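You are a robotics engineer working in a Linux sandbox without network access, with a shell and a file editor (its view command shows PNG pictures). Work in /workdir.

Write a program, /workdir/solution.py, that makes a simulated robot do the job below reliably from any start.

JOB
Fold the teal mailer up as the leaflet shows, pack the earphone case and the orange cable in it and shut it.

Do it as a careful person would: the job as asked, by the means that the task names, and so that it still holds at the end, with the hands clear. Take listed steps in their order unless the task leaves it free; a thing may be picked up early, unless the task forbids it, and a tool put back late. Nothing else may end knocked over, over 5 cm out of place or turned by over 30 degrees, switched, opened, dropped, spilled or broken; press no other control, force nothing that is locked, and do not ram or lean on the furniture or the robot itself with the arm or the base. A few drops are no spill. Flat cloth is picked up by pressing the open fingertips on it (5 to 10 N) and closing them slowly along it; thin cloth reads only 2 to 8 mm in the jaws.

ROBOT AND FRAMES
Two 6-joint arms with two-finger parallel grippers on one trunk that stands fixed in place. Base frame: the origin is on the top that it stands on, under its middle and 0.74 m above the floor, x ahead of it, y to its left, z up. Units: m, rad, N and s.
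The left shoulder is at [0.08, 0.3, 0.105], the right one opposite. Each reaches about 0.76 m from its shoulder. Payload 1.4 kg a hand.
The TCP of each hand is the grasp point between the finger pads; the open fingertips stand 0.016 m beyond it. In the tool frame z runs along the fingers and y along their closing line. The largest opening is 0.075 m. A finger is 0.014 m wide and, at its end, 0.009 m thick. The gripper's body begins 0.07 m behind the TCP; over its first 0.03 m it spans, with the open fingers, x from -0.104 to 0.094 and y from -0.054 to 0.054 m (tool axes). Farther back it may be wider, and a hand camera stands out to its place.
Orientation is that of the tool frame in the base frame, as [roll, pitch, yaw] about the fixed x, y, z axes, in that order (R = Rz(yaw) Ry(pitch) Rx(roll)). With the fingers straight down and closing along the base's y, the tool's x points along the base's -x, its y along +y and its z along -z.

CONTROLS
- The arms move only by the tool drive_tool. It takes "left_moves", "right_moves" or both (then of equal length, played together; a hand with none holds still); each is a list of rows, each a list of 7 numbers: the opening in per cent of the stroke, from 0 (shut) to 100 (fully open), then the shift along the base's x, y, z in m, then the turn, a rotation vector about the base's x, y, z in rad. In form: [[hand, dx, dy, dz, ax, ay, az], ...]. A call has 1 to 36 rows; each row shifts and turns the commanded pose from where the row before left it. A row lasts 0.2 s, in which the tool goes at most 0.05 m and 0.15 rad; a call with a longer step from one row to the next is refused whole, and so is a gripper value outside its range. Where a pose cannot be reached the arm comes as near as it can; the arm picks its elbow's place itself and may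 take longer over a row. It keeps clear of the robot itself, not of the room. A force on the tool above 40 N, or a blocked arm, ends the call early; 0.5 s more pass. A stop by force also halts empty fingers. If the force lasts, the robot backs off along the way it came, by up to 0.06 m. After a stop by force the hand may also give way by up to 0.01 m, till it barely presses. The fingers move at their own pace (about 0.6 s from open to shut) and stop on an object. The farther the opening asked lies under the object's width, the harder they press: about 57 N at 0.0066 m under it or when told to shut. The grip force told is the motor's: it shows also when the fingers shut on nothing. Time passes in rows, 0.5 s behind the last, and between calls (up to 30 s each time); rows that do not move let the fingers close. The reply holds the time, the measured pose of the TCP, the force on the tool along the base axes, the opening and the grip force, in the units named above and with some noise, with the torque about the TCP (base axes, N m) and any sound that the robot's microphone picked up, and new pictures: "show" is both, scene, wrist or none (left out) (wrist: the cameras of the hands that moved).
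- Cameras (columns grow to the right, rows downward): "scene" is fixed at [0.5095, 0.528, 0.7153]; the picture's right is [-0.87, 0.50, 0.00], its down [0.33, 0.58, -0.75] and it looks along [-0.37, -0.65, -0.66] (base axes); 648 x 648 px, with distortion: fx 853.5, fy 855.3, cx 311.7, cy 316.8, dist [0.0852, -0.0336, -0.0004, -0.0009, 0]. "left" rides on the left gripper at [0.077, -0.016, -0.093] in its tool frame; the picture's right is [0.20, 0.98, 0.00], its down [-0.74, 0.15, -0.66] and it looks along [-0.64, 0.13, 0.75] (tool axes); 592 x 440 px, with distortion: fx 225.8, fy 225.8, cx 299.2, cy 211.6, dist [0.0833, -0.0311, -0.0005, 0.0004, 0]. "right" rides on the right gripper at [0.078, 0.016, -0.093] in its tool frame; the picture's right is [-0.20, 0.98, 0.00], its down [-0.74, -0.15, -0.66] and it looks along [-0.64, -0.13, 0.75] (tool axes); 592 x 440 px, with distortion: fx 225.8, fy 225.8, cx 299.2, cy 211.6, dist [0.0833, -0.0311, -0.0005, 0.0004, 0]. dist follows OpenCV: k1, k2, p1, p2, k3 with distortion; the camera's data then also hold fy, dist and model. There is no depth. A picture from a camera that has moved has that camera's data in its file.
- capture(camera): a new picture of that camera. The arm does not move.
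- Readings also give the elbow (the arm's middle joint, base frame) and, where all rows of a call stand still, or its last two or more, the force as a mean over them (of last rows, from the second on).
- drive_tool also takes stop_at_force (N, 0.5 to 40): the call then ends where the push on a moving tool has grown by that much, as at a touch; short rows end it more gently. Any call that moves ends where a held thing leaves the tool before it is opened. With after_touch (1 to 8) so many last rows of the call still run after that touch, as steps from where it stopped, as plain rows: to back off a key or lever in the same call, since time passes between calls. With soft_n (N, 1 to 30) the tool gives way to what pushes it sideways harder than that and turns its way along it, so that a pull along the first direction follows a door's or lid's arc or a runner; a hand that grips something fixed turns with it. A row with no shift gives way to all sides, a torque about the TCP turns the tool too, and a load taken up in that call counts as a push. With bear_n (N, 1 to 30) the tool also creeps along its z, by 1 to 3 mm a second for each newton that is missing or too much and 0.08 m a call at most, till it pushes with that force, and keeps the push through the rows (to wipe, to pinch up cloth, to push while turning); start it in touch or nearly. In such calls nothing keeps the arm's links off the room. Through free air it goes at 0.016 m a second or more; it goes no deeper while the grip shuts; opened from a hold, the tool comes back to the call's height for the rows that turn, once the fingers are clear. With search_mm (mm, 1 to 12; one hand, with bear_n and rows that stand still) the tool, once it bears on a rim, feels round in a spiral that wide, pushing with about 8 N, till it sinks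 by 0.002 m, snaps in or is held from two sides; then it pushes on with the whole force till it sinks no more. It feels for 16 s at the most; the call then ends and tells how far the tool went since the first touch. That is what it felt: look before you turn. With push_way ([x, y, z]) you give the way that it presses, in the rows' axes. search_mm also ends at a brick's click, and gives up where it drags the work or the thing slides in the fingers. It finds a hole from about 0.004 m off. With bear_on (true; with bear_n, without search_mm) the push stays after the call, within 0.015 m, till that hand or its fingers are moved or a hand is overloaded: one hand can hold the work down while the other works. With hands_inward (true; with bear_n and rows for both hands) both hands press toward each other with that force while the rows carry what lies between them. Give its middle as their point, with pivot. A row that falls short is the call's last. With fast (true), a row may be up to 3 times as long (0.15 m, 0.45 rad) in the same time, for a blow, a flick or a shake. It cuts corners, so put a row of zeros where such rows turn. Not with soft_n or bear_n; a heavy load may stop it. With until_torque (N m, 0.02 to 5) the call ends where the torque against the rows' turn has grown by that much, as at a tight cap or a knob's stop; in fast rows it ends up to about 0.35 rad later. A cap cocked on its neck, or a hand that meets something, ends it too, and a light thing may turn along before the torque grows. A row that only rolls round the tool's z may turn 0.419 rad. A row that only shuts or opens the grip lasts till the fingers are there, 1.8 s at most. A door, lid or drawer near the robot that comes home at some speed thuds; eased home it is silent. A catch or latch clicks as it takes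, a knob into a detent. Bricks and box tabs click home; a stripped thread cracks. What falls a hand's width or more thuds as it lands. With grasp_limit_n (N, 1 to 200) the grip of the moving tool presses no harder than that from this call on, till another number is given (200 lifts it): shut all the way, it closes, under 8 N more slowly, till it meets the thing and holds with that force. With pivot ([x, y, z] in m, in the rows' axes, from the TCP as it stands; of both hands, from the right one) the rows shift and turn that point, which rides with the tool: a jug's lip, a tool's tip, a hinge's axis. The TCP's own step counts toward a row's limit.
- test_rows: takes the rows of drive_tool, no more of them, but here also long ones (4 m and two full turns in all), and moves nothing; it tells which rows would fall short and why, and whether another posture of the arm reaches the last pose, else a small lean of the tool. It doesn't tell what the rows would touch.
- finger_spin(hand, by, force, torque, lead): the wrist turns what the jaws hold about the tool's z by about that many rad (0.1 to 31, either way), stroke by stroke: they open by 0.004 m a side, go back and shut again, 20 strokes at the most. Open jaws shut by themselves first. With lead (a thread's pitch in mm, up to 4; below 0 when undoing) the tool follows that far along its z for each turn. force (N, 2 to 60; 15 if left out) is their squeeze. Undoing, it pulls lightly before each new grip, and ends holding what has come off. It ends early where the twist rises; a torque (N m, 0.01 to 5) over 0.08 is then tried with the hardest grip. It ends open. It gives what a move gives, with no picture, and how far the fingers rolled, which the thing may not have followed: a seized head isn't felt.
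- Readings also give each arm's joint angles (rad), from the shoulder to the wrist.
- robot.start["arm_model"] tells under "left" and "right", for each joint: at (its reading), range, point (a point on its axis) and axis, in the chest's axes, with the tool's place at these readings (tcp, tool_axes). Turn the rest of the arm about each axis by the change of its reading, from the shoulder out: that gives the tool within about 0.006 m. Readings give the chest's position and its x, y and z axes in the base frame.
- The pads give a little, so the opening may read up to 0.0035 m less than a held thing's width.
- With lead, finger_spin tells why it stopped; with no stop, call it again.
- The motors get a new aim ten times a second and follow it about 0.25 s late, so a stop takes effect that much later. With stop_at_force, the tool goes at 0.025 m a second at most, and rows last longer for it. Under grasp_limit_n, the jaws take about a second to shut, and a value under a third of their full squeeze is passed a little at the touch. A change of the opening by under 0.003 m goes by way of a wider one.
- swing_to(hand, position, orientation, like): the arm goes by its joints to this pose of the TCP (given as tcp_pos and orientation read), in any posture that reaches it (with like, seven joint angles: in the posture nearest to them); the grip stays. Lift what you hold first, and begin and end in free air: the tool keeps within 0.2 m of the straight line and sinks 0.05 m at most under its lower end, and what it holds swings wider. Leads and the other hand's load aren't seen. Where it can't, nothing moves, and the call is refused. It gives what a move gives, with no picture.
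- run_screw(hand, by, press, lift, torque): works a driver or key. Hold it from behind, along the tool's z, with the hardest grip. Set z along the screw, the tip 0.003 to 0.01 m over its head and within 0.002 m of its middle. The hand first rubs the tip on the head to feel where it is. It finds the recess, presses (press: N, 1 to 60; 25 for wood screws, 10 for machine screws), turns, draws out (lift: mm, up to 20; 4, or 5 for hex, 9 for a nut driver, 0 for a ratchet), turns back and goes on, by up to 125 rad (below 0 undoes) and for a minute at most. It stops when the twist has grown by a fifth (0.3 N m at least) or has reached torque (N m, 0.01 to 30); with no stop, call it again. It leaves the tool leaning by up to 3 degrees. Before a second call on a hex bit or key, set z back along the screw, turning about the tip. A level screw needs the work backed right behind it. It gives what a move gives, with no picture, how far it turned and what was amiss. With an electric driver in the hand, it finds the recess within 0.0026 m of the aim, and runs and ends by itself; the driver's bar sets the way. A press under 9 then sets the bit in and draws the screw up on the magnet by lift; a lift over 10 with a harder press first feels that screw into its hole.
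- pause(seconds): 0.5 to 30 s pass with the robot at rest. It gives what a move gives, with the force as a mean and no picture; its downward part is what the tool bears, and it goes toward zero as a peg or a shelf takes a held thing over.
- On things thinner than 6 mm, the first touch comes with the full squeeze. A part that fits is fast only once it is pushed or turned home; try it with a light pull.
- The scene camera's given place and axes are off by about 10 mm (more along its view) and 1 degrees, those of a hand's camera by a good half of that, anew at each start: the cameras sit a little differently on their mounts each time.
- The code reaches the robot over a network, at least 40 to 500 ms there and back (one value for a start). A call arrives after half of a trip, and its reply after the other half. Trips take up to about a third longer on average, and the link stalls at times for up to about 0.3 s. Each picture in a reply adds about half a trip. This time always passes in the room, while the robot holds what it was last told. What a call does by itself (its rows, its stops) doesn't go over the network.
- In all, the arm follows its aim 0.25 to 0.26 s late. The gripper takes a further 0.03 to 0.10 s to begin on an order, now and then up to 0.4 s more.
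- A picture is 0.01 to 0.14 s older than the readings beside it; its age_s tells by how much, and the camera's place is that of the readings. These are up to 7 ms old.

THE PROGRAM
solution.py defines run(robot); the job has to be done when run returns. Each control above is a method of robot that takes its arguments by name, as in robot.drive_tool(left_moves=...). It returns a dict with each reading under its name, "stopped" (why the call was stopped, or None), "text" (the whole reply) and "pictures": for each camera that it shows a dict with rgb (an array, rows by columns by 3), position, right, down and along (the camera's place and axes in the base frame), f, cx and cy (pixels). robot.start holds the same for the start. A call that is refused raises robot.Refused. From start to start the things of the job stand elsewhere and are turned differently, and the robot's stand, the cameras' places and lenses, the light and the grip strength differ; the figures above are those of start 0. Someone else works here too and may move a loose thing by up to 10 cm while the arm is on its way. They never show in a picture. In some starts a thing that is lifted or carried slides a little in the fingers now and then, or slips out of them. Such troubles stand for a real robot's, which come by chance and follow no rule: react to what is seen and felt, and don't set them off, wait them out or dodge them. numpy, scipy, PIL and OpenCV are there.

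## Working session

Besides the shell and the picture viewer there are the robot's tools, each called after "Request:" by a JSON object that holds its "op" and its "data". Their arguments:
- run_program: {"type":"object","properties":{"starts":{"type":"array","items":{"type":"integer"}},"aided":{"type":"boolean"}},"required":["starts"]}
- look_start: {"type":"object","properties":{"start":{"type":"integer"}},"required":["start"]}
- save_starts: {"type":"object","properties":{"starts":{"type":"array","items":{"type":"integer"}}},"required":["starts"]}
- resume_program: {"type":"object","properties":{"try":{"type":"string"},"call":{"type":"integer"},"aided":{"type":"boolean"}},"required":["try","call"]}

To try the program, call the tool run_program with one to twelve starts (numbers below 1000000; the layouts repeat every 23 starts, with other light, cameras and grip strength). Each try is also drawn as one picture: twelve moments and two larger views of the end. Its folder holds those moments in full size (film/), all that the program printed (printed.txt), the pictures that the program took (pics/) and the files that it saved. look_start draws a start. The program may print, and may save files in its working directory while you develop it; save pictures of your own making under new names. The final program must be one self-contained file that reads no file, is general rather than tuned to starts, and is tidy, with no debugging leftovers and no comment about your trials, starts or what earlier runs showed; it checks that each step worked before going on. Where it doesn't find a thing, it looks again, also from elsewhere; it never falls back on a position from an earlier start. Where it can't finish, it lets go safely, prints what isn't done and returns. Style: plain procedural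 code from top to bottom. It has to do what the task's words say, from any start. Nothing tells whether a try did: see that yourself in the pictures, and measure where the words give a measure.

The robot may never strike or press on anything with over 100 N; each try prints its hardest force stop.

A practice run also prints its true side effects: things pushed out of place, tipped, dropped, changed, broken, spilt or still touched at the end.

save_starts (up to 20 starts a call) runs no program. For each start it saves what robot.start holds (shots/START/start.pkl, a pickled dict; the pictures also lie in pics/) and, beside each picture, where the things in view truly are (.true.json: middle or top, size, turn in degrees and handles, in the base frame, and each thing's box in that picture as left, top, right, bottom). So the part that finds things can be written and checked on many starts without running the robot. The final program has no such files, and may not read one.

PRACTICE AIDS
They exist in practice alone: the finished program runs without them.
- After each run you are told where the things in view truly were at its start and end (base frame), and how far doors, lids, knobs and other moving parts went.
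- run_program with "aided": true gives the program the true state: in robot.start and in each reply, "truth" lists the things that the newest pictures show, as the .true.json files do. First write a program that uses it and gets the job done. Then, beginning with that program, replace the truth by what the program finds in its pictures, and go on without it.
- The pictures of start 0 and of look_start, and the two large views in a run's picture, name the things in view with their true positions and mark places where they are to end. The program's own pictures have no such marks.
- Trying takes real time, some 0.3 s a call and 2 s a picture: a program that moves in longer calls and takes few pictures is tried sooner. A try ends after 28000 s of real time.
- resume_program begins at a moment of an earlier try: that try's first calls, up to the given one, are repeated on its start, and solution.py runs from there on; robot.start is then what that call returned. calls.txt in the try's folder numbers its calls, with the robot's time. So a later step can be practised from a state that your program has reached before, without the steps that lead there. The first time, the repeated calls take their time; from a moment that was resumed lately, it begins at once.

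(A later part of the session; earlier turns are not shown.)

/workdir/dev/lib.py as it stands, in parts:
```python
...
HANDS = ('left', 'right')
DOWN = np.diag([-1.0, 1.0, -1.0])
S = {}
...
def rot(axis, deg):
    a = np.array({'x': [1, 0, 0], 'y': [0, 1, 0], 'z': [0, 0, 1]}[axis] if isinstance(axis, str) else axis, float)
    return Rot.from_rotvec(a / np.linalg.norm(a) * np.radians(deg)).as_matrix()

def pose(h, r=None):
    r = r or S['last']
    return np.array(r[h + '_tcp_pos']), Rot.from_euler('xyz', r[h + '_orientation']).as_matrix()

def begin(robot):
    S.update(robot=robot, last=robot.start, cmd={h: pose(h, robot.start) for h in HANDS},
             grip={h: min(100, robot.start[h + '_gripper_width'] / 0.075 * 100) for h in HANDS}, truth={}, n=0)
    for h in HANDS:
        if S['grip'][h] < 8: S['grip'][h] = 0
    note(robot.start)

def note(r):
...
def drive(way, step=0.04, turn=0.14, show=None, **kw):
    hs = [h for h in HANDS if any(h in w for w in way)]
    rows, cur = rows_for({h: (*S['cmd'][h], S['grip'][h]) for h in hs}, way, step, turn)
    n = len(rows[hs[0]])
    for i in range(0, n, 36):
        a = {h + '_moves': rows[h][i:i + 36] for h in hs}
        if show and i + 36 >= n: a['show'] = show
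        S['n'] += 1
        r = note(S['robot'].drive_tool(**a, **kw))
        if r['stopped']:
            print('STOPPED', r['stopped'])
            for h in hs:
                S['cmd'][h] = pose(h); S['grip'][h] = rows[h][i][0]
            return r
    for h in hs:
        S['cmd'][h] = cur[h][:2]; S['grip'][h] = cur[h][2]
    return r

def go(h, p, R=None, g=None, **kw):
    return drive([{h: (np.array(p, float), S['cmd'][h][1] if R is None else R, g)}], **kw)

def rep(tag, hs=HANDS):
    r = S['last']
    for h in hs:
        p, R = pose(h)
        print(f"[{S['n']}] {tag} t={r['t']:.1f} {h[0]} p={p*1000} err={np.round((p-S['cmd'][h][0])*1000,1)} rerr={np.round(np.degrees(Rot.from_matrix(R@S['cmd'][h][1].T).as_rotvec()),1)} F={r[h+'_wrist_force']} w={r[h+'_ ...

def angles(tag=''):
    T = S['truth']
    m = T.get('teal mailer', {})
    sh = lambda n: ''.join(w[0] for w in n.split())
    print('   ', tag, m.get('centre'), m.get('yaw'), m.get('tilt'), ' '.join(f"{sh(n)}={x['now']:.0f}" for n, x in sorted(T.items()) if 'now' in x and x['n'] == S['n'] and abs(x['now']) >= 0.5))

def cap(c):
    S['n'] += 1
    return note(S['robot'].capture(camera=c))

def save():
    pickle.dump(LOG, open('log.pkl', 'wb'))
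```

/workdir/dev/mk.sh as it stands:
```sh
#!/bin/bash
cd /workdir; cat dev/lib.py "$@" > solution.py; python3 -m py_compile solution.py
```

```bash
cd /workdir; ls runs/004_start16 runs/004_start16/*/; cut -c1-260 runs/004_start16/printed.txt; cut -c1-150 runs/004_start16/calls.txt | head -8
```

```text
runs/004_start16:
calls.txt
film
film.png
log.pkl
pics
printed.txt
solution.py

runs/004_start16/film/:
00_0s.png
01_6s.png
02_6s.png
03_9s.png
04_10s.png
05_13s.png
06_13s.png
07_18s.png
08_22s.png
09_25s.png
10_25s.png
11_27s.png

runs/004_start16/pics/:
000_left.json
000_left.png
000_right.json
000_right.png
000_scene.json
000_scene.png
005_left.json
005_left.png
005_scene.json
005_scene.png
006_right.json
006_right.png
006_scene.json
006_scene.png
007_left.json
007_left.png
007_scene.json
007_scene.png
008_right.json
008_right.png
009_left.json
009_left.png
009_right.json
009_right.png
009_scene.json
009_scene.png
021_scene.json
021_scene.png
025_scene.json
025_scene.png
dict_keys(['stopped', 'text', 't', 'left_tcp_pos', 'left_orientation', 'left_wrist_force', 'left_wrist_torque', 'left_gripper_width', 'left_grasp_force', 'left_joint angles', 'left_elbow', 'right_tcp_pos', 'right_orientation', 'right_wrist_force', 'right_wrist
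[0] start t=0.0 l p=[394.  297.  116.3] err=[0. 0. 0.] rerr=[0. 0. 0.] F=[1.2, -0.3, -1.0] w=0.0745 q=[0.01 0.45 0.   1.32 1.41 1.57 0.01]
[0] start t=0.0 r p=[ 169.8 -538.3  121.7] err=[0. 0. 0.] rerr=[0. 0. 0.] F=[-0.6, -0.2, -0.3] w=0.075 q=[-0.99  0.04  0.    1.8   1.29  1.58 -0.99]
[1] still t=0.8 l p=[394.  296.9 116.3] err=[ 0.  -0.1  0. ] rerr=[0. 0. 0.] F=[0.2, -0.5, -0.7] w=0.0745 q=[0.01 0.45 0.   1.32 1.41 1.57 0.01]
[1] still t=0.8 r p=[ 169.8 -538.3  121.7] err=[0. 0. 0.] rerr=[0.  0.1 0. ] F=[0.3, 0.0, 0.3] w=0.075 q=[-0.99  0.04  0.    1.8   1.29  1.58 -0.99]
[2] still t=1.6 l p=[394.  296.9 116.3] err=[ 0.  -0.1  0. ] rerr=[0. 0. 0.] F=[-0.4, -0.2, -0.1] w=0.0745 q=[0.01 0.45 0.   1.32 1.41 1.57 0.01]
[2] still t=1.6 r p=[ 169.8 -538.3  121.7] err=[0. 0. 0.] rerr=[0.  0.1 0. ] F=[0.1, 0.2, -0.6] w=0.075 q=[-0.99  0.04  0.    1.8   1.29  1.58 -0.99]
[3] still t=2.4 l p=[394.  296.9 116.3] err=[ 0.  -0.1  0. ] rerr=[0. 0. 0.] F=[0.0, -0.1, 0.1] w=0.0745 q=[0.01 0.45 0.   1.32 1.41 1.57 0.01]
[3] still t=2.4 r p=[ 169.8 -538.3  121.7] err=[0. 0. 0.] rerr=[0.  0.1 0. ] F=[0.3, 0.3, -0.3] w=0.075 q=[-0.99  0.04  0.    1.8   1.29  1.58 -0.99]
t: 2.4
left_tcp_pos: [0.394, 0.2969, 0.1163]
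left_orientation: [-3.138, -0.033, -3.14]
left_wrist_force: [0.0, -0.1, 0.1]
left_mean force: [0.17, 0.01, 0.46]
left_wrist_torque: [0.0, 0.0, 0.01]
left_gripper_width: 0.0745
left_grasp_force: 0.0
left_joint angles: [0.007, 0.447, 0.0, 1.318, 1.41, 1.567, 0.009]
left_elbow: [0.1951, 0.2971, 0.3454]
right_tcp_pos: [0.1698, -0.5383, 0.1217]
right_orientation: [-3.126, -0.007, 3.138]
right_wrist_force: [0.3, 0.3, -0.3]
right_mean force: [0.0, -0.21, 0.06]
right_wrist_torque: [-0.02, 0.02, 0.01]
right_gripper_width: 0.075
right_grasp_force: 0.1
right_joint angles: [-0.99, 0.035, 0.0, 1.805, 1.293, 1.585, -0.986]
right_elbow: [0.0761, -0.3251, 0.3681]
left joints allow a turn about the tool's z of: [2.094, -2.094]
right joints allow a turn about the tool's z of: [3.316, -1.047]
chest position: [0.0001, -0.0001, 0.105]
chest axes: [[1.0, 0.0, 0.0], [0.0, 1.0, 0.0], [0.0, 0.0, 1.0]]
dict_keys(['stopped', 'text', 't', 'left_tcp_pos', 'left_orientation', 'left_wrist_force', 'left_mean force', 'left_wrist_torque', 'left_gripper_width', 'left_grasp_force', 'left_joint angles', 'left_elbow', 'right_tcp_pos', 'right_orientation', 'right_wrist_f
[4] up t=4.0 l p=[357.7 270.  163.5] err=[ 27.7  20.  -36.5] rerr=[-0.2  0.8 -0.1] F=[1.0, -0.2, 0.4] w=0.0745 q=[0.09 0.3  0.   1.33 1.53 1.57 0.08]
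[4] up t=4.0 r p=[ 225.5 -377.   173.2] err=[-24.5 -77.  -26.8] rerr=[ 0.   0.4 -0. ] F=[-0.3, -0.3, -1.0] w=0.075 q=[-0.35 -0.16  0.    1.78  1.52  1.57 -0.35]
[5] over t=6.2 l p=[276.3  40.  136. ] err=[ 26.3  20.  -34. ] rerr=[-0.1  0.3  0.4] F=[-4.3, 6.7, -3.7] w=0.0003 q=[ 0.89  0.44  0.    1.24  1.46  1.57 -0.15]
[5] over t=6.2 r p=[ 225.5 -377.1  173.2] err=[-24.5 -77.1 -26.8] rerr=[ 0.   0.4 -0. ] F=[1.1, -0.2, -0.7] w=0.075 q=[-0.35 -0.16  0.    1.78  1.52  1.57 -0.35]
t: 6.2
left_tcp_pos: [0.2763, 0.04, 0.136]
left_orientation: [-3.136, -0.002, 2.101]
left_wrist_force: [-4.3, 6.7, -3.7]
left_wrist_torque: [-0.01, -0.04, 0.02]
left_gripper_width: 0.0003
left_grasp_force: 40.9
left_joint angles: [0.894, 0.44, 0.0, 1.244, 1.461, 1.567, -0.147]
left_elbow: [0.1421, 0.1994, 0.3449]
right_tcp_pos: [0.2255, -0.3771, 0.1732]
right_orientation: [-3.142, -0.007, -3.142]
right_wrist_force: [1.1, -0.2, -0.7]
right_wrist_torque: [0.06, -0.05, 0.01]
right_gripper_width: 0.075
right_grasp_force: 0.0
right_joint angles: [-0.349, -0.164, 0.0, 1.785, 1.525, 1.574, -0.351]
right_elbow: [0.0376, -0.2921, 0.364]
left joints allow a turn about the tool's z of: [1.92, -2.269]
chest position: [0.0001, -0.0001, 0.105]
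chest axes: [[1.0, 0.0, 0.0], [0.0, 1.0, 0.0], [0.0, 0.0, 1.0]]
     [0.182, -0.076, 0.002] 77.0 0 
[6] side t=8.9 l p=[276.6  40.1 136.1] err=[ 26.6  20.1 -33.9] rerr=[-0.1  0.3  0.4] F=[-1.1, 1.5, -0.9] w=0.0003 q=[ 0.89  0.44  0.    1.24  1.46  1.57 -0.15]
[6] side t=8.9 r p=[ 188.9 -295.5  122.5] err=[-11.1 -95.5 -17.5] rerr=[ -6.1   7.7 -12.2] F=[0.8, 0.0, -0.6] w=0.0381 q=[-0.59 -0.59  0.    2.3   1.52  0.86 -1.6 ]
[7] over t=10.2 l p=[276.7  39.8 136.4] err=[ 26.7  19.8 -33.6] rerr=[0.2 0.2 0.1] F=[1.1, -0.2, 0.4] w=0.075 q=[ 0.9   0.44  0.    1.24  1.46  1.57 -0.15]
[7] over t=10.2 r p=[ 188.5 -295.2  122.5] err=[-11.5 -95.2 -17.5] rerr=[ -6.    7.8 -12.2] F=[0.0, -0.9, 0.1] w=0.0381 q=[-0.59 -0.59  0.    2.3   1.53  0.86 -1.6 ]
[9] side t=13.1 l p=[231.2  -7.6  74.1] err=[ 31.2  22.4 -25.9] rerr=[-0.1  0.2  0.2] F=[1.0, 0.6, 2.4] w=0.0 q=[1.06 0.49 0.   1.41 1.24 1.57 0.02]
[9] side t=13.1 r p=[ 271.6 -421.4  175.3] err=[-28.4 -71.4 -24.7] rerr=[-1.9  1.4 -3. ] F=[-1.8, 0.7, -1.7] w=0.075 q=[-0.43  0.07  0.    1.56  1.52  1.61 -0.38]
[10] down t=14.3 l p=[231.3  -8.   23.3] err=[ 31.3  22.  -26.7] rerr=[-0.   0.2  0.1] F=[0.9, -2.5, 2.2] w=0.0 q=[1.06 0.53 0.   1.56 1.06 1.57 0.02]
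[11] down t=15.1 l p=[232.4  -7.9  21. ] err=[ 32.4  22.1 -14. ] rerr=[-0.1  0.2  0.3] F=[1.0, -1.8, 8.9] w=0.0 q=[1.06 0.54 0.   1.56 1.04 1.57 0.01]
[12] down t=15.9 l p=[232.7  -7.6  20.6] err=[32.7 22.4 -9.4] rerr=[-0.4  0.   0.3] F=[1.4, -3.2, 11.8] w=0.0 q=[1.06 0.53 0.   1.57 1.04 1.57 0.01]
[13] down t=16.7 l p=[232.3  -7.8  20.5] err=[32.3 22.2 -4.5] rerr=[-0.4  0.   0.3] F=[1.8, -2.8, 13.3] w=0.0 q=[1.06 0.53 0.   1.57 1.04 1.57 0.01]
[14] down t=17.5 l p=[231.5  -8.3  20. ] err=[31.5 21.7  0. ] rerr=[-0.5 -0.   0.2] F=[2.6, -4.1, 17.1] w=0.0 q=[1.06 0.53 0.   1.57 1.03 1.57 0.02]
[15] down t=18.2 l p=[232.   -7.9  19.9] err=[32.  22.1  4.9] rerr=[-0.6 -0.1  0.3] F=[2.1, -3.8, 17.8] w=0.0 q=[1.06 0.52 0.   1.58 1.03 1.57 0.02]
[16] down t=19.0 l p=[231.9  -8.   19.6] err=[31.9 22.   9.6] rerr=[-0.8 -0.2  0.2] F=[2.5, -2.7, 20.6] w=0.0 q=[1.06 0.52 0.   1.58 1.02 1.57 0.02]
[17] down t=19.8 l p=[231.2  -8.3  19.4] err=[31.2 21.7 14.4] rerr=[-1.  -0.5  0.1] F=[0.4, -1.1, 23.3] w=0.0 q=[1.06 0.52 0.   1.59 1.01 1.57 0.02]
[18] down t=20.6 l p=[231.3  -8.2  19.2] err=[31.3 21.8 19.2] rerr=[-1.3 -0.5  0.1] F=[-0.7, 1.4, 23.1] w=0.0 q=[1.06 0.51 0.   1.6  1.   1.57 0.02]
[19] down t=21.4 l p=[230.4  -8.5  18.9] err=[30.4 21.5 23.9] rerr=[-1.3 -0.5  0.1] F=[1.4, 0.5, 27.0] w=0.0 q=[1.06 0.51 0.   1.6  1.   1.57 0.02]
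[20] drag t=22.2 l p=[233.   -7.8  18.8] err=[23.  22.2 23.8] rerr=[-1.2  0.2  0.1] F=[-3.8, 1.8, 24.7] w=0.0 q=[1.05 0.52 0.   1.58 1.02 1.56 0.  ]
     [0.182, -0.076, 0.002] 77.0 0 
[21] drag t=23.0 l p=[234.3  -7.7  19. ] err=[14.3 22.3 24. ] rerr=[-1.5  2.   0.2] F=[-6.0, 2.7, 25.8] w=0.0 q=[ 1.04  0.54  0.    1.57  1.03  1.53 -0.01]
     [0.182, -0.076, 0.002] 77.0 0 
[22] drag t=23.8 l p=[235.3  -7.7  19.4] err=[ 5.3 22.3 24.4] rerr=[-1.4  4.   0.4] F=[-8.2, 3.6, 23.9] w=0.0 q=[ 1.02  0.56  0.    1.54  1.06  1.5  -0.02]
     [0.182, -0.076, 0.002] 77.0 0 
[23] drag t=24.6 l p=[236.2  -8.4  19.7] err=[-3.8 21.6 24.7] rerr=[-1.2  5.9  0.4] F=[-7.5, 2.3, 23.1] w=0.0 q=[ 1.01  0.58  0.    1.5   1.09  1.47 -0.03]
     [0.182, -0.076, 0.002] 77.0 0 
[24] drag t=25.4 l p=[238.1  -8.8  20.3] err=[-21.9  21.2  25.3] rerr=[-1.1  9.8  0.7] F=[-11.5, 0.7, 22.5] w=0.0 q=[ 0.98  0.62  0.    1.44  1.15  1.42 -0.06]
     [0.183, -0.076, 0.002] 77.0 0 
{'stopped': None, 'text': 'every row is in reach', 'every row is in reach': '', 'truth': [{'name': 'teal mailer', 'centre': [0.183, -0.076, 0.002], 'size': [0.186, 0.113, 0.003], 'yaw': 77.0, 'tilt': 0, 'foot_top_z': [0.0, 0.003]}, {'name': 'earphone case', 'c
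[25] up t=26.8 l p=[292.1  -4.4  74.4] err=[ 32.1  25.6 -25.6] rerr=[-0.4  1.   0.5] F=[-6.0, 7.5, -2.0] w=0.0 q=[ 0.92  0.63  0.    1.19  1.32  1.56 -0.11]
1 0.8 s drive_tool
2 1.6 s drive_tool
3 2.4 s drive_tool
4 4.0 s drive_tool
5 6.2 s drive_tool
6 8.9 s drive_tool
7 10.2 s drive_tool
8 10.5 s capture
```

View /workdir/runs/004_start16/film.png

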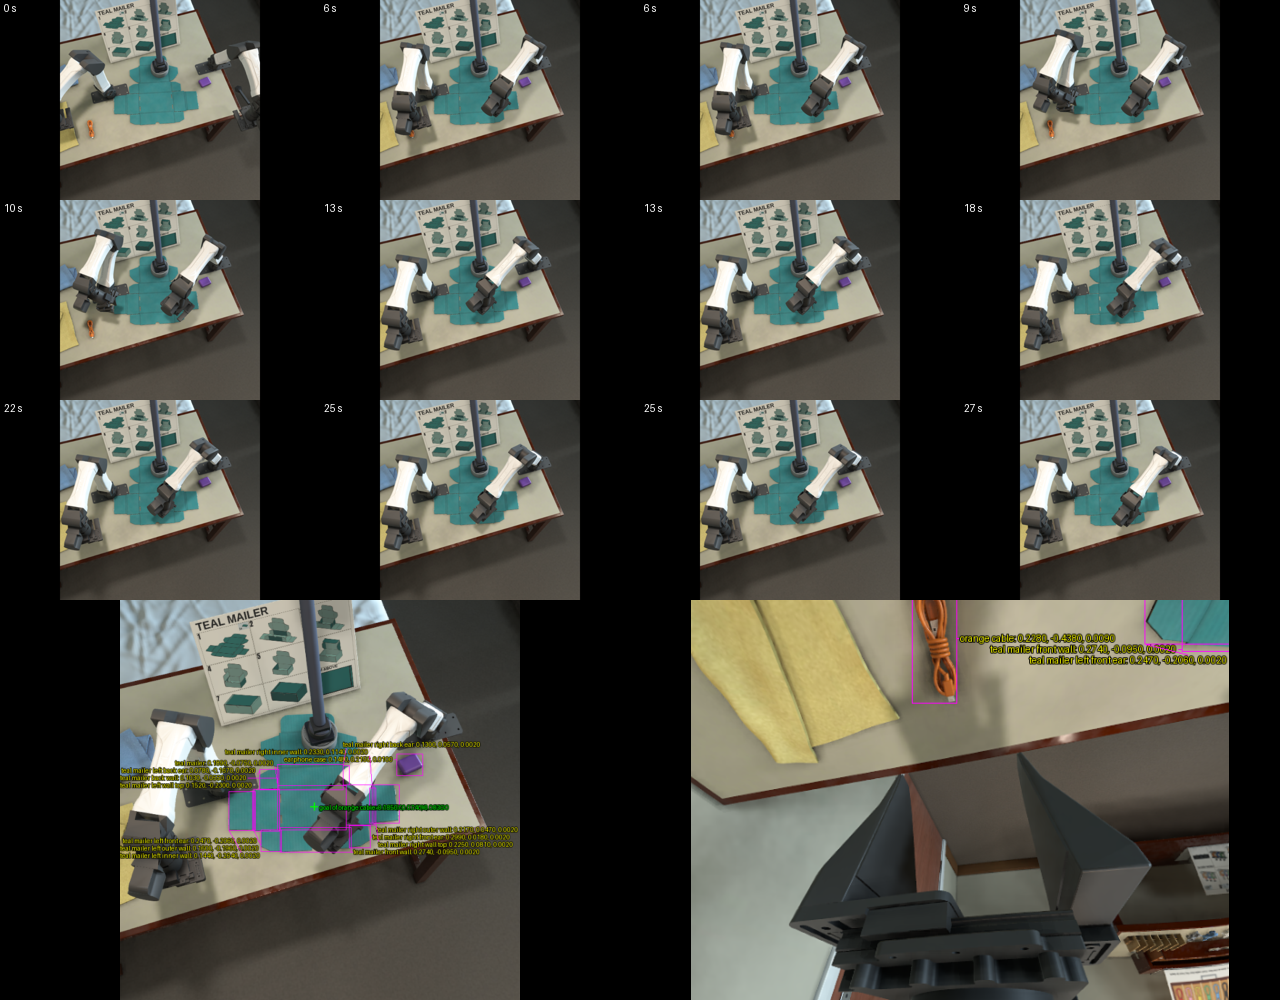

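```bash
cd /workdir; python3 -c "
import pickle
L=pickle.load(open('runs/004_start16/log.pkl','rb'))
for i in [4,6,9,11]:
  print(i,[l[:300] for l in L[i]['text'].split('\n') if not l.startswith(('left_','right_','chest','t:'))])
print(L[8].keys())
from PIL import Image
W=Image.new('RGB',(1184,880))
for k,n in enumerate(['005_left','006_right','007_left','009_left']):
  W.paste(Image.open(f'runs/004_start16/pics/{n}.png'),(k%2*592,k//2*440))
W.save('/tmp/a.png')
"
```

```text
4 ['left hand out of reach, approached as far as the arm can: row 5 (row 5: joint 4 at its end (1 is at the shoulder); short by 0.013 m and 0.0 rad)', 'right hand out of reach, approached as far as the arm can: row 5 (row 5: joint 4 at its end (1 is at the shoulder); short by 0.01 m and 0.0 rad)', "left joints allow a turn about the tool's z of: [2.269, -1.92]", "right joints allow a turn about the tool's z of: [1.222, -0.349]"]
6 ['right hand out of reach, approached as far as the arm can: row 10 (row 10: joint 4 at its end (1 is at the shoulder); short by 0.011 m and 0.14 rad)', "right joints allow a turn about the tool's z of: [0.524, 0.0]"]
9 ['right hand out of reach, approached as far as the arm can: row 10 (row 10: joint 4 at its end (1 is at the shoulder); short by 0.01 m and 0.07 rad)', "left joints allow a turn about the tool's z of: [2.094, -2.094]", "right joints allow a turn about the tool's z of: [2.443, -1.396]"]
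11 ["left joints allow a turn about the tool's z of: [2.094, -2.094]"]
dict_keys(['stopped', 'text', 'taken', 'truth', 'pictures'])
```

View /tmp/a.png

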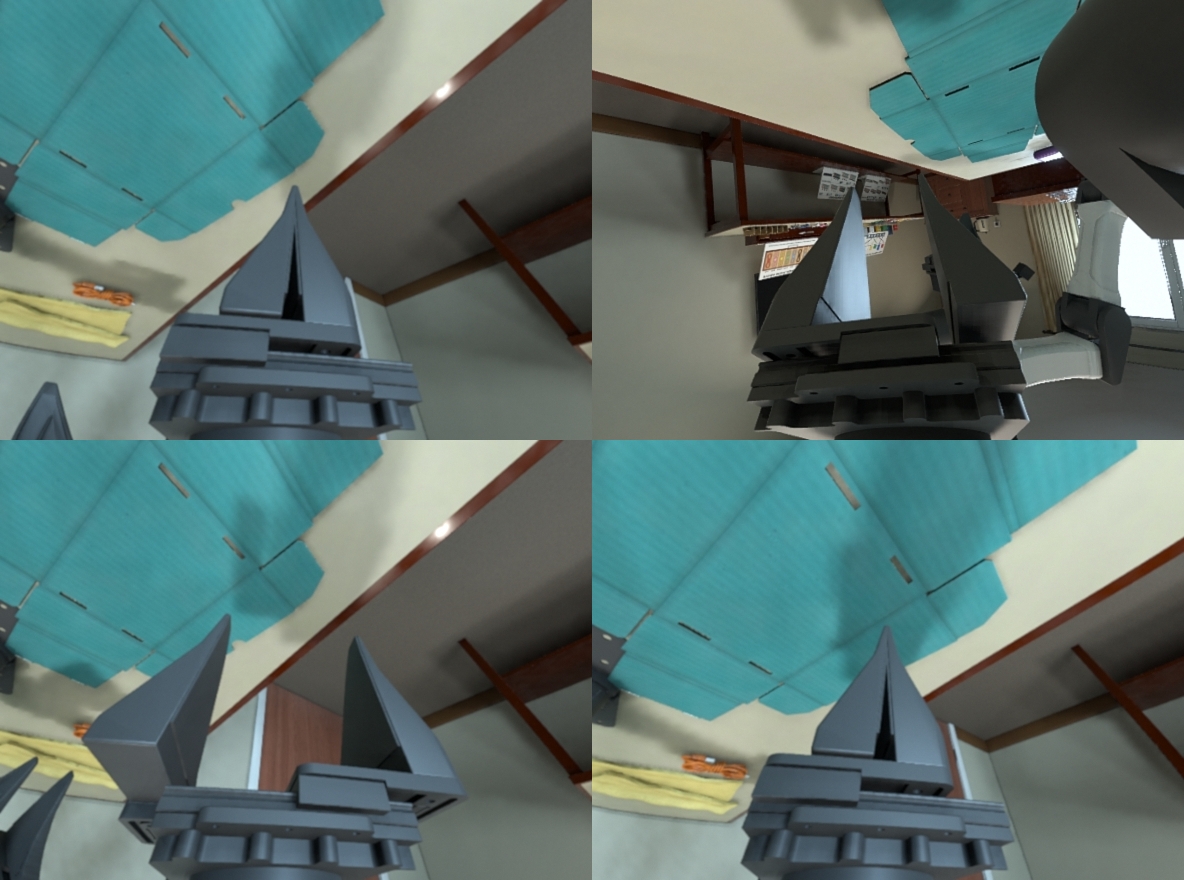

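```bash
cd /workdir; cat >> dev/lib.py <<'E'

JOINTS = (0, 1, 3, 4, 5, 6)

def axis_turn(a, t):
    K = np.array([[0, -a[2], a[1]], [a[2], 0, -a[0]], [-a[1], a[0], 0]])
    return np.eye(3) + np.sin(t) * K + (1 - np.cos(t)) * K @ K

def load_arms(start):
    S['arm'] = {}
    for h in HANDS:
        m = start['arm_model'][h]
        o = np.array(start['chest position'])
        ax = np.array(m['axis'])[list(JOINTS)]
        S['arm'][h] = dict(at=np.array(m['at'])[list(JOINTS)], lim=np.array(m['range'])[list(JOINTS)], pt=np.array(m['point'])[list(JOINTS)] + o,
                           ax=ax / np.linalg.norm(ax, axis=1)[:, None], tcp=np.array(m['tcp']) + o, R=Rot.from_matrix(np.array(m['tool_axes']).T).as_matrix())

def fk(h, q):
    A = S['arm'][h]
    R, t = np.eye(3), np.zeros(3)
    pts, axs = [], []
    for i in range(6):
        pts.append(R @ A['pt'][i] + t); axs.append(R @ A['ax'][i])
        Ri = axis_turn(A['ax'][i], q[i] - A['at'][i])
        t = t + R @ (A['pt'][i] - Ri @ A['pt'][i]); R = R @ Ri
    return R @ A['tcp'] + t, R @ A['R'], np.array(pts), np.array(axs)

def joints(h, r=None):
    return np.array((r or S['last'])[h + '_joint angles'])[list(JOINTS)]

def ik(h, p, R, q=None):
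    A = S['arm'][h]
    if q is None:
        d = np.array(p)[:2] - A['pt'][0, :2] - 0.044 * R[:2, 0] - 0.17 * R[:2, 2]
        az = np.arctan2(d[1], d[0]); s = A['ax'][0, 2]
        q = np.array([az * s, 0.3, 1.5, 1.0, 1.57, 0.0])
    q = np.array(q, float)
    for _ in range(60):
        pp, RR, pts, axs = fk(h, q)
        e = np.r_[p - pp, 0.2 * Rot.from_matrix(R @ RR.T).as_rotvec()]
        if np.linalg.norm(e) < 1e-4: break
        J = np.vstack([np.cross(axs, pp - pts).T, 0.2 * axs.T])
        dq = np.linalg.solve(J.T @ J + 1e-5 * np.eye(6), J.T @ e)
        q += dq * min(1, 0.4 / np.abs(dq).max())
    margin = np.minimum(q - A['lim'][:, 0], A['lim'][:, 1] - q).min()
    return q, (margin if np.linalg.norm(e) < 1e-3 else -9)

def project(cam, P):
    d = np.asarray(P) - cam['position']
    z = d @ cam['along']
    x, y = d @ cam['right'] / z, d @ cam['down'] / z
    k1, k2, p1, p2, k3 = cam['dist']
    r = x * x + y * y
    g = 1 + k1 * r + k2 * r * r + k3 * r ** 3
    return np.stack([cam['f'] * (x * g + 2 * p1 * x * y + p2 * (r + 2 * x * x)) + cam['cx'], cam['fy'] * (y * g + p1 * (r + 2 * y * y) + 2 * p2 * x * y) + cam['cy']], -1)
E
sed -i "s/^    note(robot.start)/    note(robot.start)\n    load_arms(robot.start) if 'arm_model' in robot.start else load_arms(ARMS0)/" dev/lib.py
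sed -i "s/^        if r\['stopped'\]:/        if 'out of reach' in r['text']: print('REACH', [l for l in r['text'].split('\\\\n') if 'out of reach' in l])\n        if r['stopped'] or 'out of reach' in r['text']:/" dev/lib.py
python3 - <<'E'
import pickle
d=pickle.load(open('shots/0/start.pkl','rb'))
open('dev/lib.py','a').write('\nARMS0 = '+repr({'arm_model':d['arm_model'],'chest position':d['chest position']})+'\n')
E
cat > /tmp/t.py <<'E'
import sys; sys.path.insert(0,'/workdir/dev')
from lib import *
L=pickle.load(open('runs/004_start16/log.pkl','rb'))
load_arms(ARMS0)
for r in L[:12]:
  if 'left_tcp_pos' in r:
    for h in HANDS:
      p,R,_,_=fk(h,joints(h,r)); print(h,(p-pose(h,r)[0])*1000,end=' ')
    print()
A=S['arm']['right']
print((A['pt']-A['tcp'])@A['R'])
# look poses
for h,p,R in [('left',[0.25,0.05,0.1],rot('z',0)@DOWN),('left',[0.25,0.05,0.1],rot('z',-90)@DOWN),('left',[0.25,0.05,0.1],rot('z',-135)@DOWN),('right',[0.25,-0.13,0.09],rot('z',90)@DOWN),('right',[0.25,-0.10,0.09],rot('z',90)@rot('y',-20)@DOWN)]:
  print(ik(h,np.array(p),R))
E
python3 /tmp/t.py
```

```text
left [ 0.037 -0.091 -0.154] right [-0.2639  0.4276  0.0026] 
left [ 0.037  0.009 -0.154] right [-0.2639  0.4276  0.0026] 
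left [ 0.037  0.009 -0.154] right [-0.2639  0.4276  0.0026] 
left [ 0.037  0.009 -0.154] right [-0.2639  0.4276  0.0026] 
left [-0.2522  0.1219  0.1149] right [ 0.3751  0.2435 -0.0339] 
left [ 0.1566  0.1686 -0.191 ] right [ 0.3752  0.2556 -0.0337] 
left [-0.1823  0.117   0.3455] right [ 0.144   0.3163 -0.137 ] 
left [ 0.3676  0.3375 -0.0412] right [ 0.1668  0.2705 -0.0954] 
left [ 0.0701  0.3255 -0.1424] right [-0.2247  0.1108  0.2578] 
left [0.1094 0.4775 0.4208] right [-0.3247  0.1108  0.2578] 
left [-0.2333 -0.0699 -0.0866] right [-0.3247  0.1108  0.2578] 
[[ 0.3376 -0.0041  0.0636]
 [ 0.3187 -0.0038  0.0222]
 [ 0.2072 -0.0017 -0.2171]
 [-0.044   0.0004 -0.2403]
 [-0.0835  0.0003 -0.1664]
 [-0.044  -0.     -0.131 ]]
(array([0.819 , 0.2729, 1.6139, 1.2548, 1.5707, 0.8189]), np.float64(0.28105055438528703))
(array([ 0.9975,  0.3021,  1.576 ,  1.2635,  1.5707, -0.5733]), np.float64(0.27241256473791564))
(array([ 1.0567,  0.1981,  1.707 ,  1.2365,  1.5707, -1.2995]), np.float64(0.29935777987447354))
(array([ 0.8443,  0.0634,  1.9001,  1.1782,  1.5708, -0.7264]), np.float64(0.35769328320217))
(array([ 0.77  , -0.0884,  2.0386,  0.9434,  1.3227, -0.7697]), np.float64(0.5925326201129901))
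```

```bash
cd /workdir; cat >> dev/lib.py <<'E'

def ori(yaw=0, out=0, side=0):
    """fingers down, turned by yaw; out leans the tips away from the camera side, side leans them to the left"""
    return rot('z', yaw) @ rot('y', -out) @ rot('x', side) @ DOWN

def quiet():
    import sys
    sys.stdout.flush()
    print(' ' * 3000)
E
cat > dev/e2.py <<'E'

def run(robot):
    begin(robot)
    drive([{'left':(np.array([0.27,0.12,0.12]),ori(0),100),'right':(np.array([0.27,-0.3,0.13]),ori(0),100)}]); rep('up')
    drive([{'left':(np.array([0.27,0.06,0.08]),ori(0),100),'right':(np.array([0.27,-0.05,0.2]),ori(90,50),100)}]); rep('up'); cap('right')
    go('left',[0.27,0.06,0.08],ori(0),0); cap('right')
    go('left',[0.27,0.06,0.08],ori(-90),0); cap('right')
    go('left',[0.27,0.06,0.08],ori(-90),100); cap('right')
    go('left',[0.27,0.06,0.08],ori(-135),100); cap('right')
    go('left',[0.27,0.06,0.08],ori(-45),100); cap('right')
    go('right',[0.27,-0.3,0.13],ori(0))
    go('left',[0.2,-0.05,0.05],ori(-60),0); rep('a',['left'])
    for z in [0.025,0.02,0.016,0.013]:
        go('left',[0.2,-0.05,z]); rep('down',['left'])
    for x in [0.21,0.22,0.24,0.26,0.28,0.3,0.32]:
        go('left',[x,-0.05,0.013],step=0.01,show='scene' if x in (0.21,0.32) else None); rep('drag',['left']); angles()
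    go('left',[0.32,-0.05,0.08],show='both'); rep('up',['left']); angles()
    save(); quiet()
E
dev/mk.sh dev/e2.py
```

```text
(no output)
```

Request:
{"op": "run_program", "data": {"starts": [16], "aided": true}}

```text
start 16: the program ran to its end; ended at 27 s after 27 calls; force stops 0; side effects: none; picture: runs/005_start16/film.png
truly, at the start (base frame, m): teal mailer middle [0.182, -0.076, 0.002], turned 77.0 degrees; earphone case middle [0.148, 0.215, 0.01], turned 98.0 degrees; teal mailer inside top [0.179, -0.075, 0.003], turned 77.0 degrees; orange cable middle [0.228, -0.438, 0.009], turned 178.0 degrees; yellow cloth middle [0.181, -0.615, 0.006]; teal mailer right inner wall middle [0.226, 0.113, 0.002], turned to 0.0 degrees (shut 90.0, open 0.0); blue towel middle [-0.093, -0.617, 0.01]; teal mailer right wall top middle [0.218, 0.08, 0.002], turned to 0.0 degrees (shut 90.0, open 0.0); teal mailer left inner wall middle [0.139, -0.265, 0.002], turned to 0.0 degrees (shut 90.0, open 0.0); teal mailer right front ear middle [0.292, 0.017, 0.002], turned to -0.0 degrees (shut 90.0, open 0.0); teal mailer right outer wall middle [0.21, 0.046, 0.002], turned to -0.0 degrees (shut 90.0, open 0.0); teal mailer left wall top middle [0.147, -0.232, 0.002], turned to 0.0 degrees (shut 90.0, open 0.0); teal mailer left front ear middle [0.241, -0.207, 0.002], turned to -0.0 degrees (shut 90.0, open 0.0); teal mailer left outer wall middle [0.155, -0.198, 0.002], turned to -0.0 degrees (shut 90.0, open 0.0); teal mailer right back ear middle [0.123, 0.056, 0.002], turned to 0.0 degrees (shut 90.0, open 0.0); teal mailer left back ear middle [0.072, -0.169, 0.002], turned to 0.0 degrees (shut 90.0, open 0.0)
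truly, at the end (base frame, m): teal mailer middle [0.238, -0.076, 0.002], turned 76.0 degrees; earphone case middle [0.148, 0.215, 0.01], turned 98.0 degrees; teal mailer inside top [0.235, -0.075, 0.003], turned 76.0 degrees; orange cable middle [0.228, -0.438, 0.009], turned 178.0 degrees; teal mailer front wall middle [0.324, -0.097, 0.002], turned to 0.1 degrees (shut 90.0, open 0.0); teal mailer right front ear middle [0.35, 0.015, 0.002], turned to 0.0 degrees (shut 90.0, open 0.0); teal mailer right outer wall middle [0.268, 0.045, 0.002], turned to 0.0 degrees (shut 90.0, open 0.0); teal mailer left inner wall middle [0.193, -0.265, 0.002], turned to 0.0 degrees (shut 90.0, open 0.0); teal mailer left front ear middle [0.296, -0.208, 0.002], turned to 0.0 degrees (shut 90.0, open 0.0); teal mailer left wall top middle [0.201, -0.232, 0.002], turned to 0.0 degrees (shut 90.0, open 0.0); teal mailer right wall top middle [0.276, 0.079, 0.002], turned to 0.0 degrees (shut 90.0, open 0.0); teal mailer left outer wall middle [0.209, -0.198, 0.002], turned to 0.0 degrees (shut 90.0, open 0.0); teal mailer back wall middle [0.153, -0.056, 0.002], turned to -0.0 degrees (shut 90.0, open 0.0); teal mailer right back ear middle [0.181, 0.056, 0.002], turned to 0.0 degrees (shut 90.0, open 0.0); teal mailer right inner wall middle [0.284, 0.112, 0.002], turned to 0.0 degrees (shut 90.0, open 0.0); teal mailer left back ear middle [0.127, -0.168, 0.002], turned to 0.0 degrees (shut 90.0, open 0.0)
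truly, parts that move: teal mailer right inner wall turns from 90 (shut) to 0 (open) degrees: 0 at the start, 0 to 0 on the way, 0 at the end; teal mailer right wall top turns from 90 (shut) to 0 (open) degrees: 0 at the start, 0 to 0 on the way, 0 at the end; teal mailer left inner wall turns from 90 (shut) to 0 (open) degrees: 0 at the start, 0 to 0 on the way, 0 at the end; teal mailer right front ear turns from 90 (shut) to 0 (open) degrees: -0 at the start, -0 to -0 on the way, 0 at the end; teal mailer right outer wall turns from 90 (shut) to 0 (open) degrees: -0 at the start, -0 to -0 on the way, 0 at the end; teal mailer left wall top turns from 90 (shut) to 0 (open) degrees: 0 at the start, 0 to 0 on the way, 0 at the end; teal mailer left front ear turns from 90 (shut) to 0 (open) degrees: -0 at the start, -0 to -0 on the way, 0 at the end; teal mailer left outer wall turns from 90 (shut) to 0 (open) degrees: -0 at the start, -0 to -0 on the way, 0 at the end
```

```bash
cd /workdir; cat > dev/sheet.py <<'E'
#!/usr/bin/env python3
"""sheet.py [run] pattern... -> /tmp/a.png ; env S=scale C=cols CROP=l,t,r,b"""
import sys,glob,os
from PIL import Image,ImageDraw
runs=sorted(glob.glob('/workdir/runs/*'),key=lambda p:int(os.path.basename(p).split('_')[0]))
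a=sys.argv[1:]
run=runs[-1]
if a and a[0].startswith('@'): run=[r for r in runs if os.path.basename(r).startswith(a[0][1:])][-1]; a=a[1:]
fs=[]
for p in a: fs+=sorted(glob.glob(f'{run}/pics/{p}.png')) or sorted(glob.glob(f'{run}/{p}.png'))
s=float(os.environ.get('S',1)); c=int(os.environ.get('C',3))
ims=[Image.open(f).convert('RGB') for f in fs]
if 'CROP' in os.environ: ims=[i.crop(tuple(map(int,os.environ['CROP'].split(',')))) if ('scene' in f or 'film' in f or 'ALL' in os.environ) else i for i,f in zip(ims,fs)]
ims=[i.resize((int(i.width*s),int(i.height*s)),Image.LANCZOS) for i in ims]
if 'FLIP' in os.environ: ims=[i.rotate(180) if ('left' in f or 'right' in f) else i for i,f in zip(ims,fs)]
w=max(i.width for i in ims);h=max(i.height for i in ims); c=min(c,len(ims))
W=Image.new('RGB',(w*c,h*((len(ims)+c-1)//c)))
for k,(i,f) in enumerate(zip(ims,fs)):
    ImageDraw.Draw(i).text((3,3),os.path.basename(f)[:-4],fill=(255,255,0)); W.paste(i,(k%c*w,k//c*h))
W.save('/tmp/a.png'); print(run,len(fs),W.size)
E
chmod +x dev/sheet.py; cat > dev/pr.sh <<'E'
#!/bin/bash
d=$(ls -d /workdir/runs/${1}* | sort -V | tail -1); echo $d; grep -v '^ *$' $d/printed.txt | cut -c1-${W:-220}
E
chmod +x dev/pr.sh; dev/pr.sh; FLIP=1 dev/sheet.py '0[01][1-9]_right'
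```

```text
/workdir/runs/005_start16
[1] up t=2.0 l p=[269.9 120.8 118.9] err=[-0.1  0.8 -1.1] rerr=[-0.   0.6  0.1] F=[0.6, 1.2, -0.8] w=0.0745 q=[0.61 0.15 0.   1.68 1.31 1.57 0.61]
[1] up t=2.0 r p=[ 267.3 -301.1  130. ] err=[-2.7 -1.1  0. ] rerr=[0.3 0.1 0.3] F=[-0.9, -1.9, -0.3] w=0.075 q=[-0.01 -0.08  0.    1.88  1.34  1.57 -0.01]
[2] up t=5.2 l p=[267.3  61.5  79.7] err=[-2.7  1.5 -0.3] rerr=[-0.   0.6  0.1] F=[-1.9, 1.8, -0.6] w=0.0745 q=[0.76 0.3  0.   1.66 1.19 1.56 0.76]
[2] up t=5.2 r p=[269.9 -53.3 199.7] err=[-0.1 -3.3 -0.3] rerr=[-0.3  0.5 -0.5] F=[-3.3, -3.0, -3.8] w=0.075 q=[ 0.61 -0.2   0.    1.86  0.89  0.9  -0.73]
REACH ['left hand out of reach, approached as far as the arm can: row 4 (row 4: the arm would meet the other arm; short by 0.0 m and 0.122 rad)']
STOPPED None
REACH ['left hand out of reach, approached as far as the arm can: row 1 (row 1: the arm would meet the other arm; short by 0.001 m and 0.14 rad)']
STOPPED None
REACH ['left hand out of reach, approached as far as the arm can: row 1 (row 1: the arm would meet the other arm; short by 0.0 m and 0.14 rad)']
STOPPED None
REACH ['left hand out of reach, approached as far as the arm can: row 1 (row 1: the arm would meet the other arm; short by 0.001 m and 0.105 rad)']
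STOPPED None
[15] a t=15.8 l p=[198.9 -49.8  49.7] err=[-1.1  0.2 -0.3] rerr=[-0.1 -0.1  0.2] F=[1.0, -3.6, -0.3] w=0.0 q=[1.18 0.6  0.   1.34 1.2  1.57 0.13]
[16] down t=16.6 l p=[198.9 -49.9  25.1] err=[-1.1  0.1  0.1] rerr=[-0.2 -0.2  0.1] F=[0.2, -1.0, 0.5] w=0.0 q=[1.18 0.62 0.   1.42 1.1  1.57 0.13]
[17] down t=17.4 l p=[198.8 -50.3  22.9] err=[-1.2 -0.3  2.9] rerr=[-0.3 -0.3  0.1] F=[0.1, 0.0, 2.3] w=0.0 q=[1.18 0.62 0.   1.42 1.1  1.57 0.13]
[18] down t=18.2 l p=[199.8 -50.2  22.4] err=[-0.2 -0.2  6.4] rerr=[-0.3 -0.3  0.2] F=[1.0, -1.9, 5.2] w=0.0 q=[1.18 0.62 0.   1.42 1.1  1.57 0.13]
[19] down t=19.0 l p=[199.  -50.4  22.5] err=[-1.  -0.4  9.5] rerr=[-0.3 -0.3  0.1] F=[1.9, -1.0, 5.3] w=0.0 q=[1.18 0.62 0.   1.42 1.09 1.57 0.13]
[20] drag t=19.8 l p=[201.3 -50.3  22.2] err=[-8.7 -0.3  9.2] rerr=[-0.3  0.5 -0.3] F=[-4.1, 2.6, 3.6] w=0.0 q=[1.17 0.63 0.   1.41 1.11 1.56 0.12]
     [0.182, -0.076, 0.002] 77.0 0 
[21] drag t=20.6 l p=[209.7 -50.8  22.1] err=[-10.3  -0.8   9.1] rerr=[-0.1  1.6 -0.3] F=[-2.7, 2.5, 3.2] w=0.0 q=[1.14 0.65 0.   1.37 1.13 1.54 0.09]
     [0.189, -0.076, 0.002] 77.0 0 
[22] drag t=21.6 l p=[228.4 -50.6  22.3] err=[-11.6  -0.6   9.3] rerr=[-0.3  1.8 -0.2] F=[-3.3, 3.9, -0.1] w=0.0 q=[1.1  0.69 0.   1.31 1.15 1.54 0.05]
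     [0.198, -0.076, 0.002] 77.0 0 
[23] drag t=22.6 l p=[248.3 -50.8  22.2] err=[-11.7  -0.8   9.2] rerr=[-0.3  1.8 -0.3] F=[-3.7, 5.3, 2.3] w=0.0 q=[1.06 0.73 0.   1.25 1.18 1.54 0.01]
     [0.207, -0.076, 0.002] 77.0 0 
[24] drag t=23.6 l p=[267.4 -51.1  21.8] err=[-12.6  -1.1   8.8] rerr=[-0.3  1.9 -0.3] F=[-8.3, 8.0, 2.6] w=0.0 q=[ 1.03  0.78  0.    1.17  1.22  1.54 -0.02]
     [0.218, -0.076, 0.002] 77.0 0 
[25] drag t=24.6 l p=[289.2 -50.6  21.7] err=[-10.8  -0.6   8.7] rerr=[-0.4  1.7 -0.2] F=[-5.2, 3.6, 4.6] w=0.0 q=[ 0.99  0.83  0.    1.07  1.25  1.54 -0.06]
     [0.228, -0.076, 0.002] 77.0 0 
[26] drag t=25.6 l p=[309.7 -52.1  21.4] err=[-10.3  -2.1   8.4] rerr=[-0.2  1.6 -0.3] F=[-5.6, 5.8, 0.4] w=0.0 q=[ 0.96  0.9   0.    0.95  1.31  1.55 -0.1 ]
     [0.238, -0.076, 0.002] 76.0 0 
REACH ['left hand out of reach, approached as far as the arm can: row 2 (row 2: joint 4 at its end (1 is at the shoulder); short by 0.008 m and 0.0 rad)']
STOPPED None
[27] up t=26.6 l p=[315.  -55.1  71.2] err=[0. 0. 0.] rerr=[0. 0. 0.] F=[-6.4, 10.5, -3.8] w=0.0 q=[ 0.95  0.94  0.    0.66  1.54  1.56 -0.1 ]
     [0.238, -0.076, 0.002] 76.0 0 
/workdir/runs/005_start16 5 (1776, 880)
```

View /tmp/a.png

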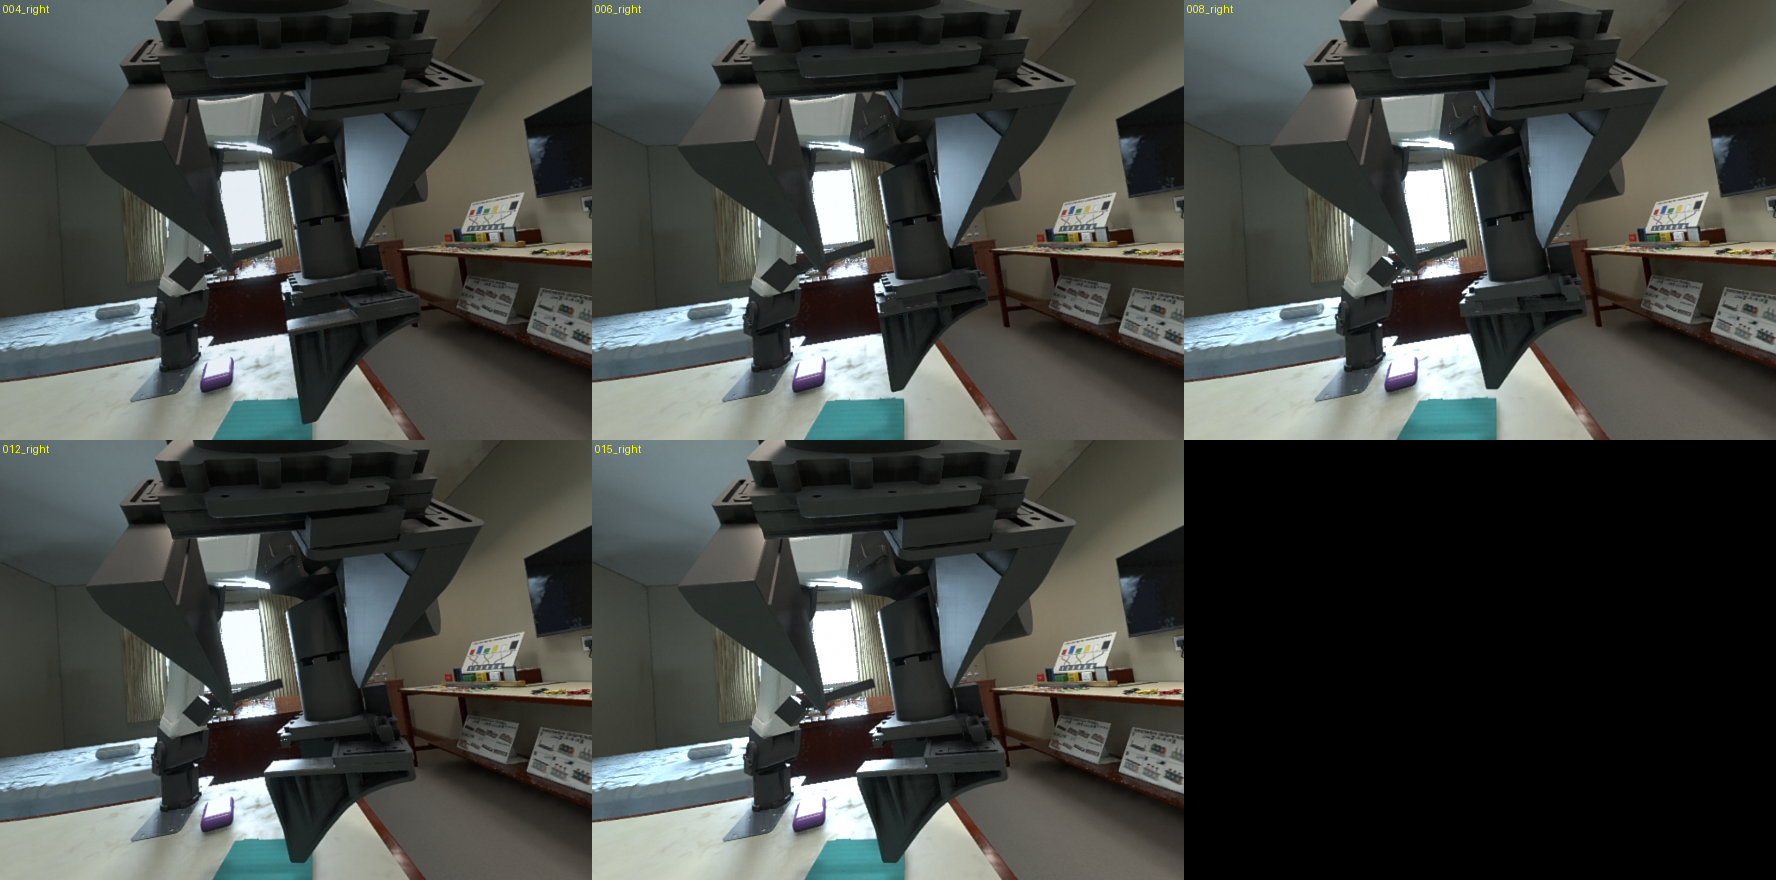

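```bash
cd /workdir; cat >> dev/lib.py <<'E'

def frame():
    m = S['truth']['teal mailer']
    S['c'] = np.array(m['centre'][:2] + [0.0]); S['a'] = m['yaw'] - 90

def W(u, v, z):
    return S['c'] + rot('z', S['a']) @ np.array([u, v, z]) / 1000

def T(u, v, z, yaw, out=0, side=0, g=0, y=0):
    """fingertip at (u, v, z) mm in the mailer's frame"""
    R = ori(yaw + S['a'], out, side)
    return (W(u, v, z) - R @ np.array([0, y / 1000, 0.018]), R, g)

def tip(h):
    p, R = pose(h)
    return rot('z', -S['a']) @ (p + R[:, 2] * 0.018 - S['c']) * 1000

def rp(tag, hs=HANDS):
    r = S['last']
    print(f"[{S['n']}] {tag}", *[f"{h[0]} tip={np.round(tip(h))} e={np.round(rot('z',-S['a'])@(pose(h)[0]-S['cmd'][h][0])*1000)} w={r[h+'_gripper_width']*1000:.1f}" for h in hs], end='')
    angles()
    for l in r['text'].split('\n'):
        if not l.startswith(('left', 'right', 'chest', 't:', 'pictures', 'truth')): print('      >', l[:150])
E
cat > dev/e3.py <<'E'

def run(robot):
    begin(robot); frame()
    drive([{'left':T(140,60,60,0,0),'right':T(20,-75,60,60,20)}]); rp('up')
    drive([{'left':T(140,60,-1,0,0),'right':T(20,-75,-15,60,20)}],step=0.02,show='both'); rp('down')
    for u in [130,120,110]:
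        drive([{'left':T(u,60,-1,0,0)}],step=0.005); rp('in',['left'])
    for u,z in [(108,4),(106,10),(103,20),(98,30),(90,36)]:
        drive([{'left':T(u,60,z,0,0)}],step=0.005,show='scene' if z in (10,36) else None); rp('lift',['left'])
    for u in [66,100,45,100,25,100,5,100]:
        drive([{'left':T(u,60,36,0,0)}],step=0.01); rp('push',['left'])
        if u==100:
            note(robot.pause(seconds=3)); rp('wait',['left'])
    cap('left')
    save(); quiet()
E
dev/mk.sh dev/e3.py
```

```text
(no output)
```

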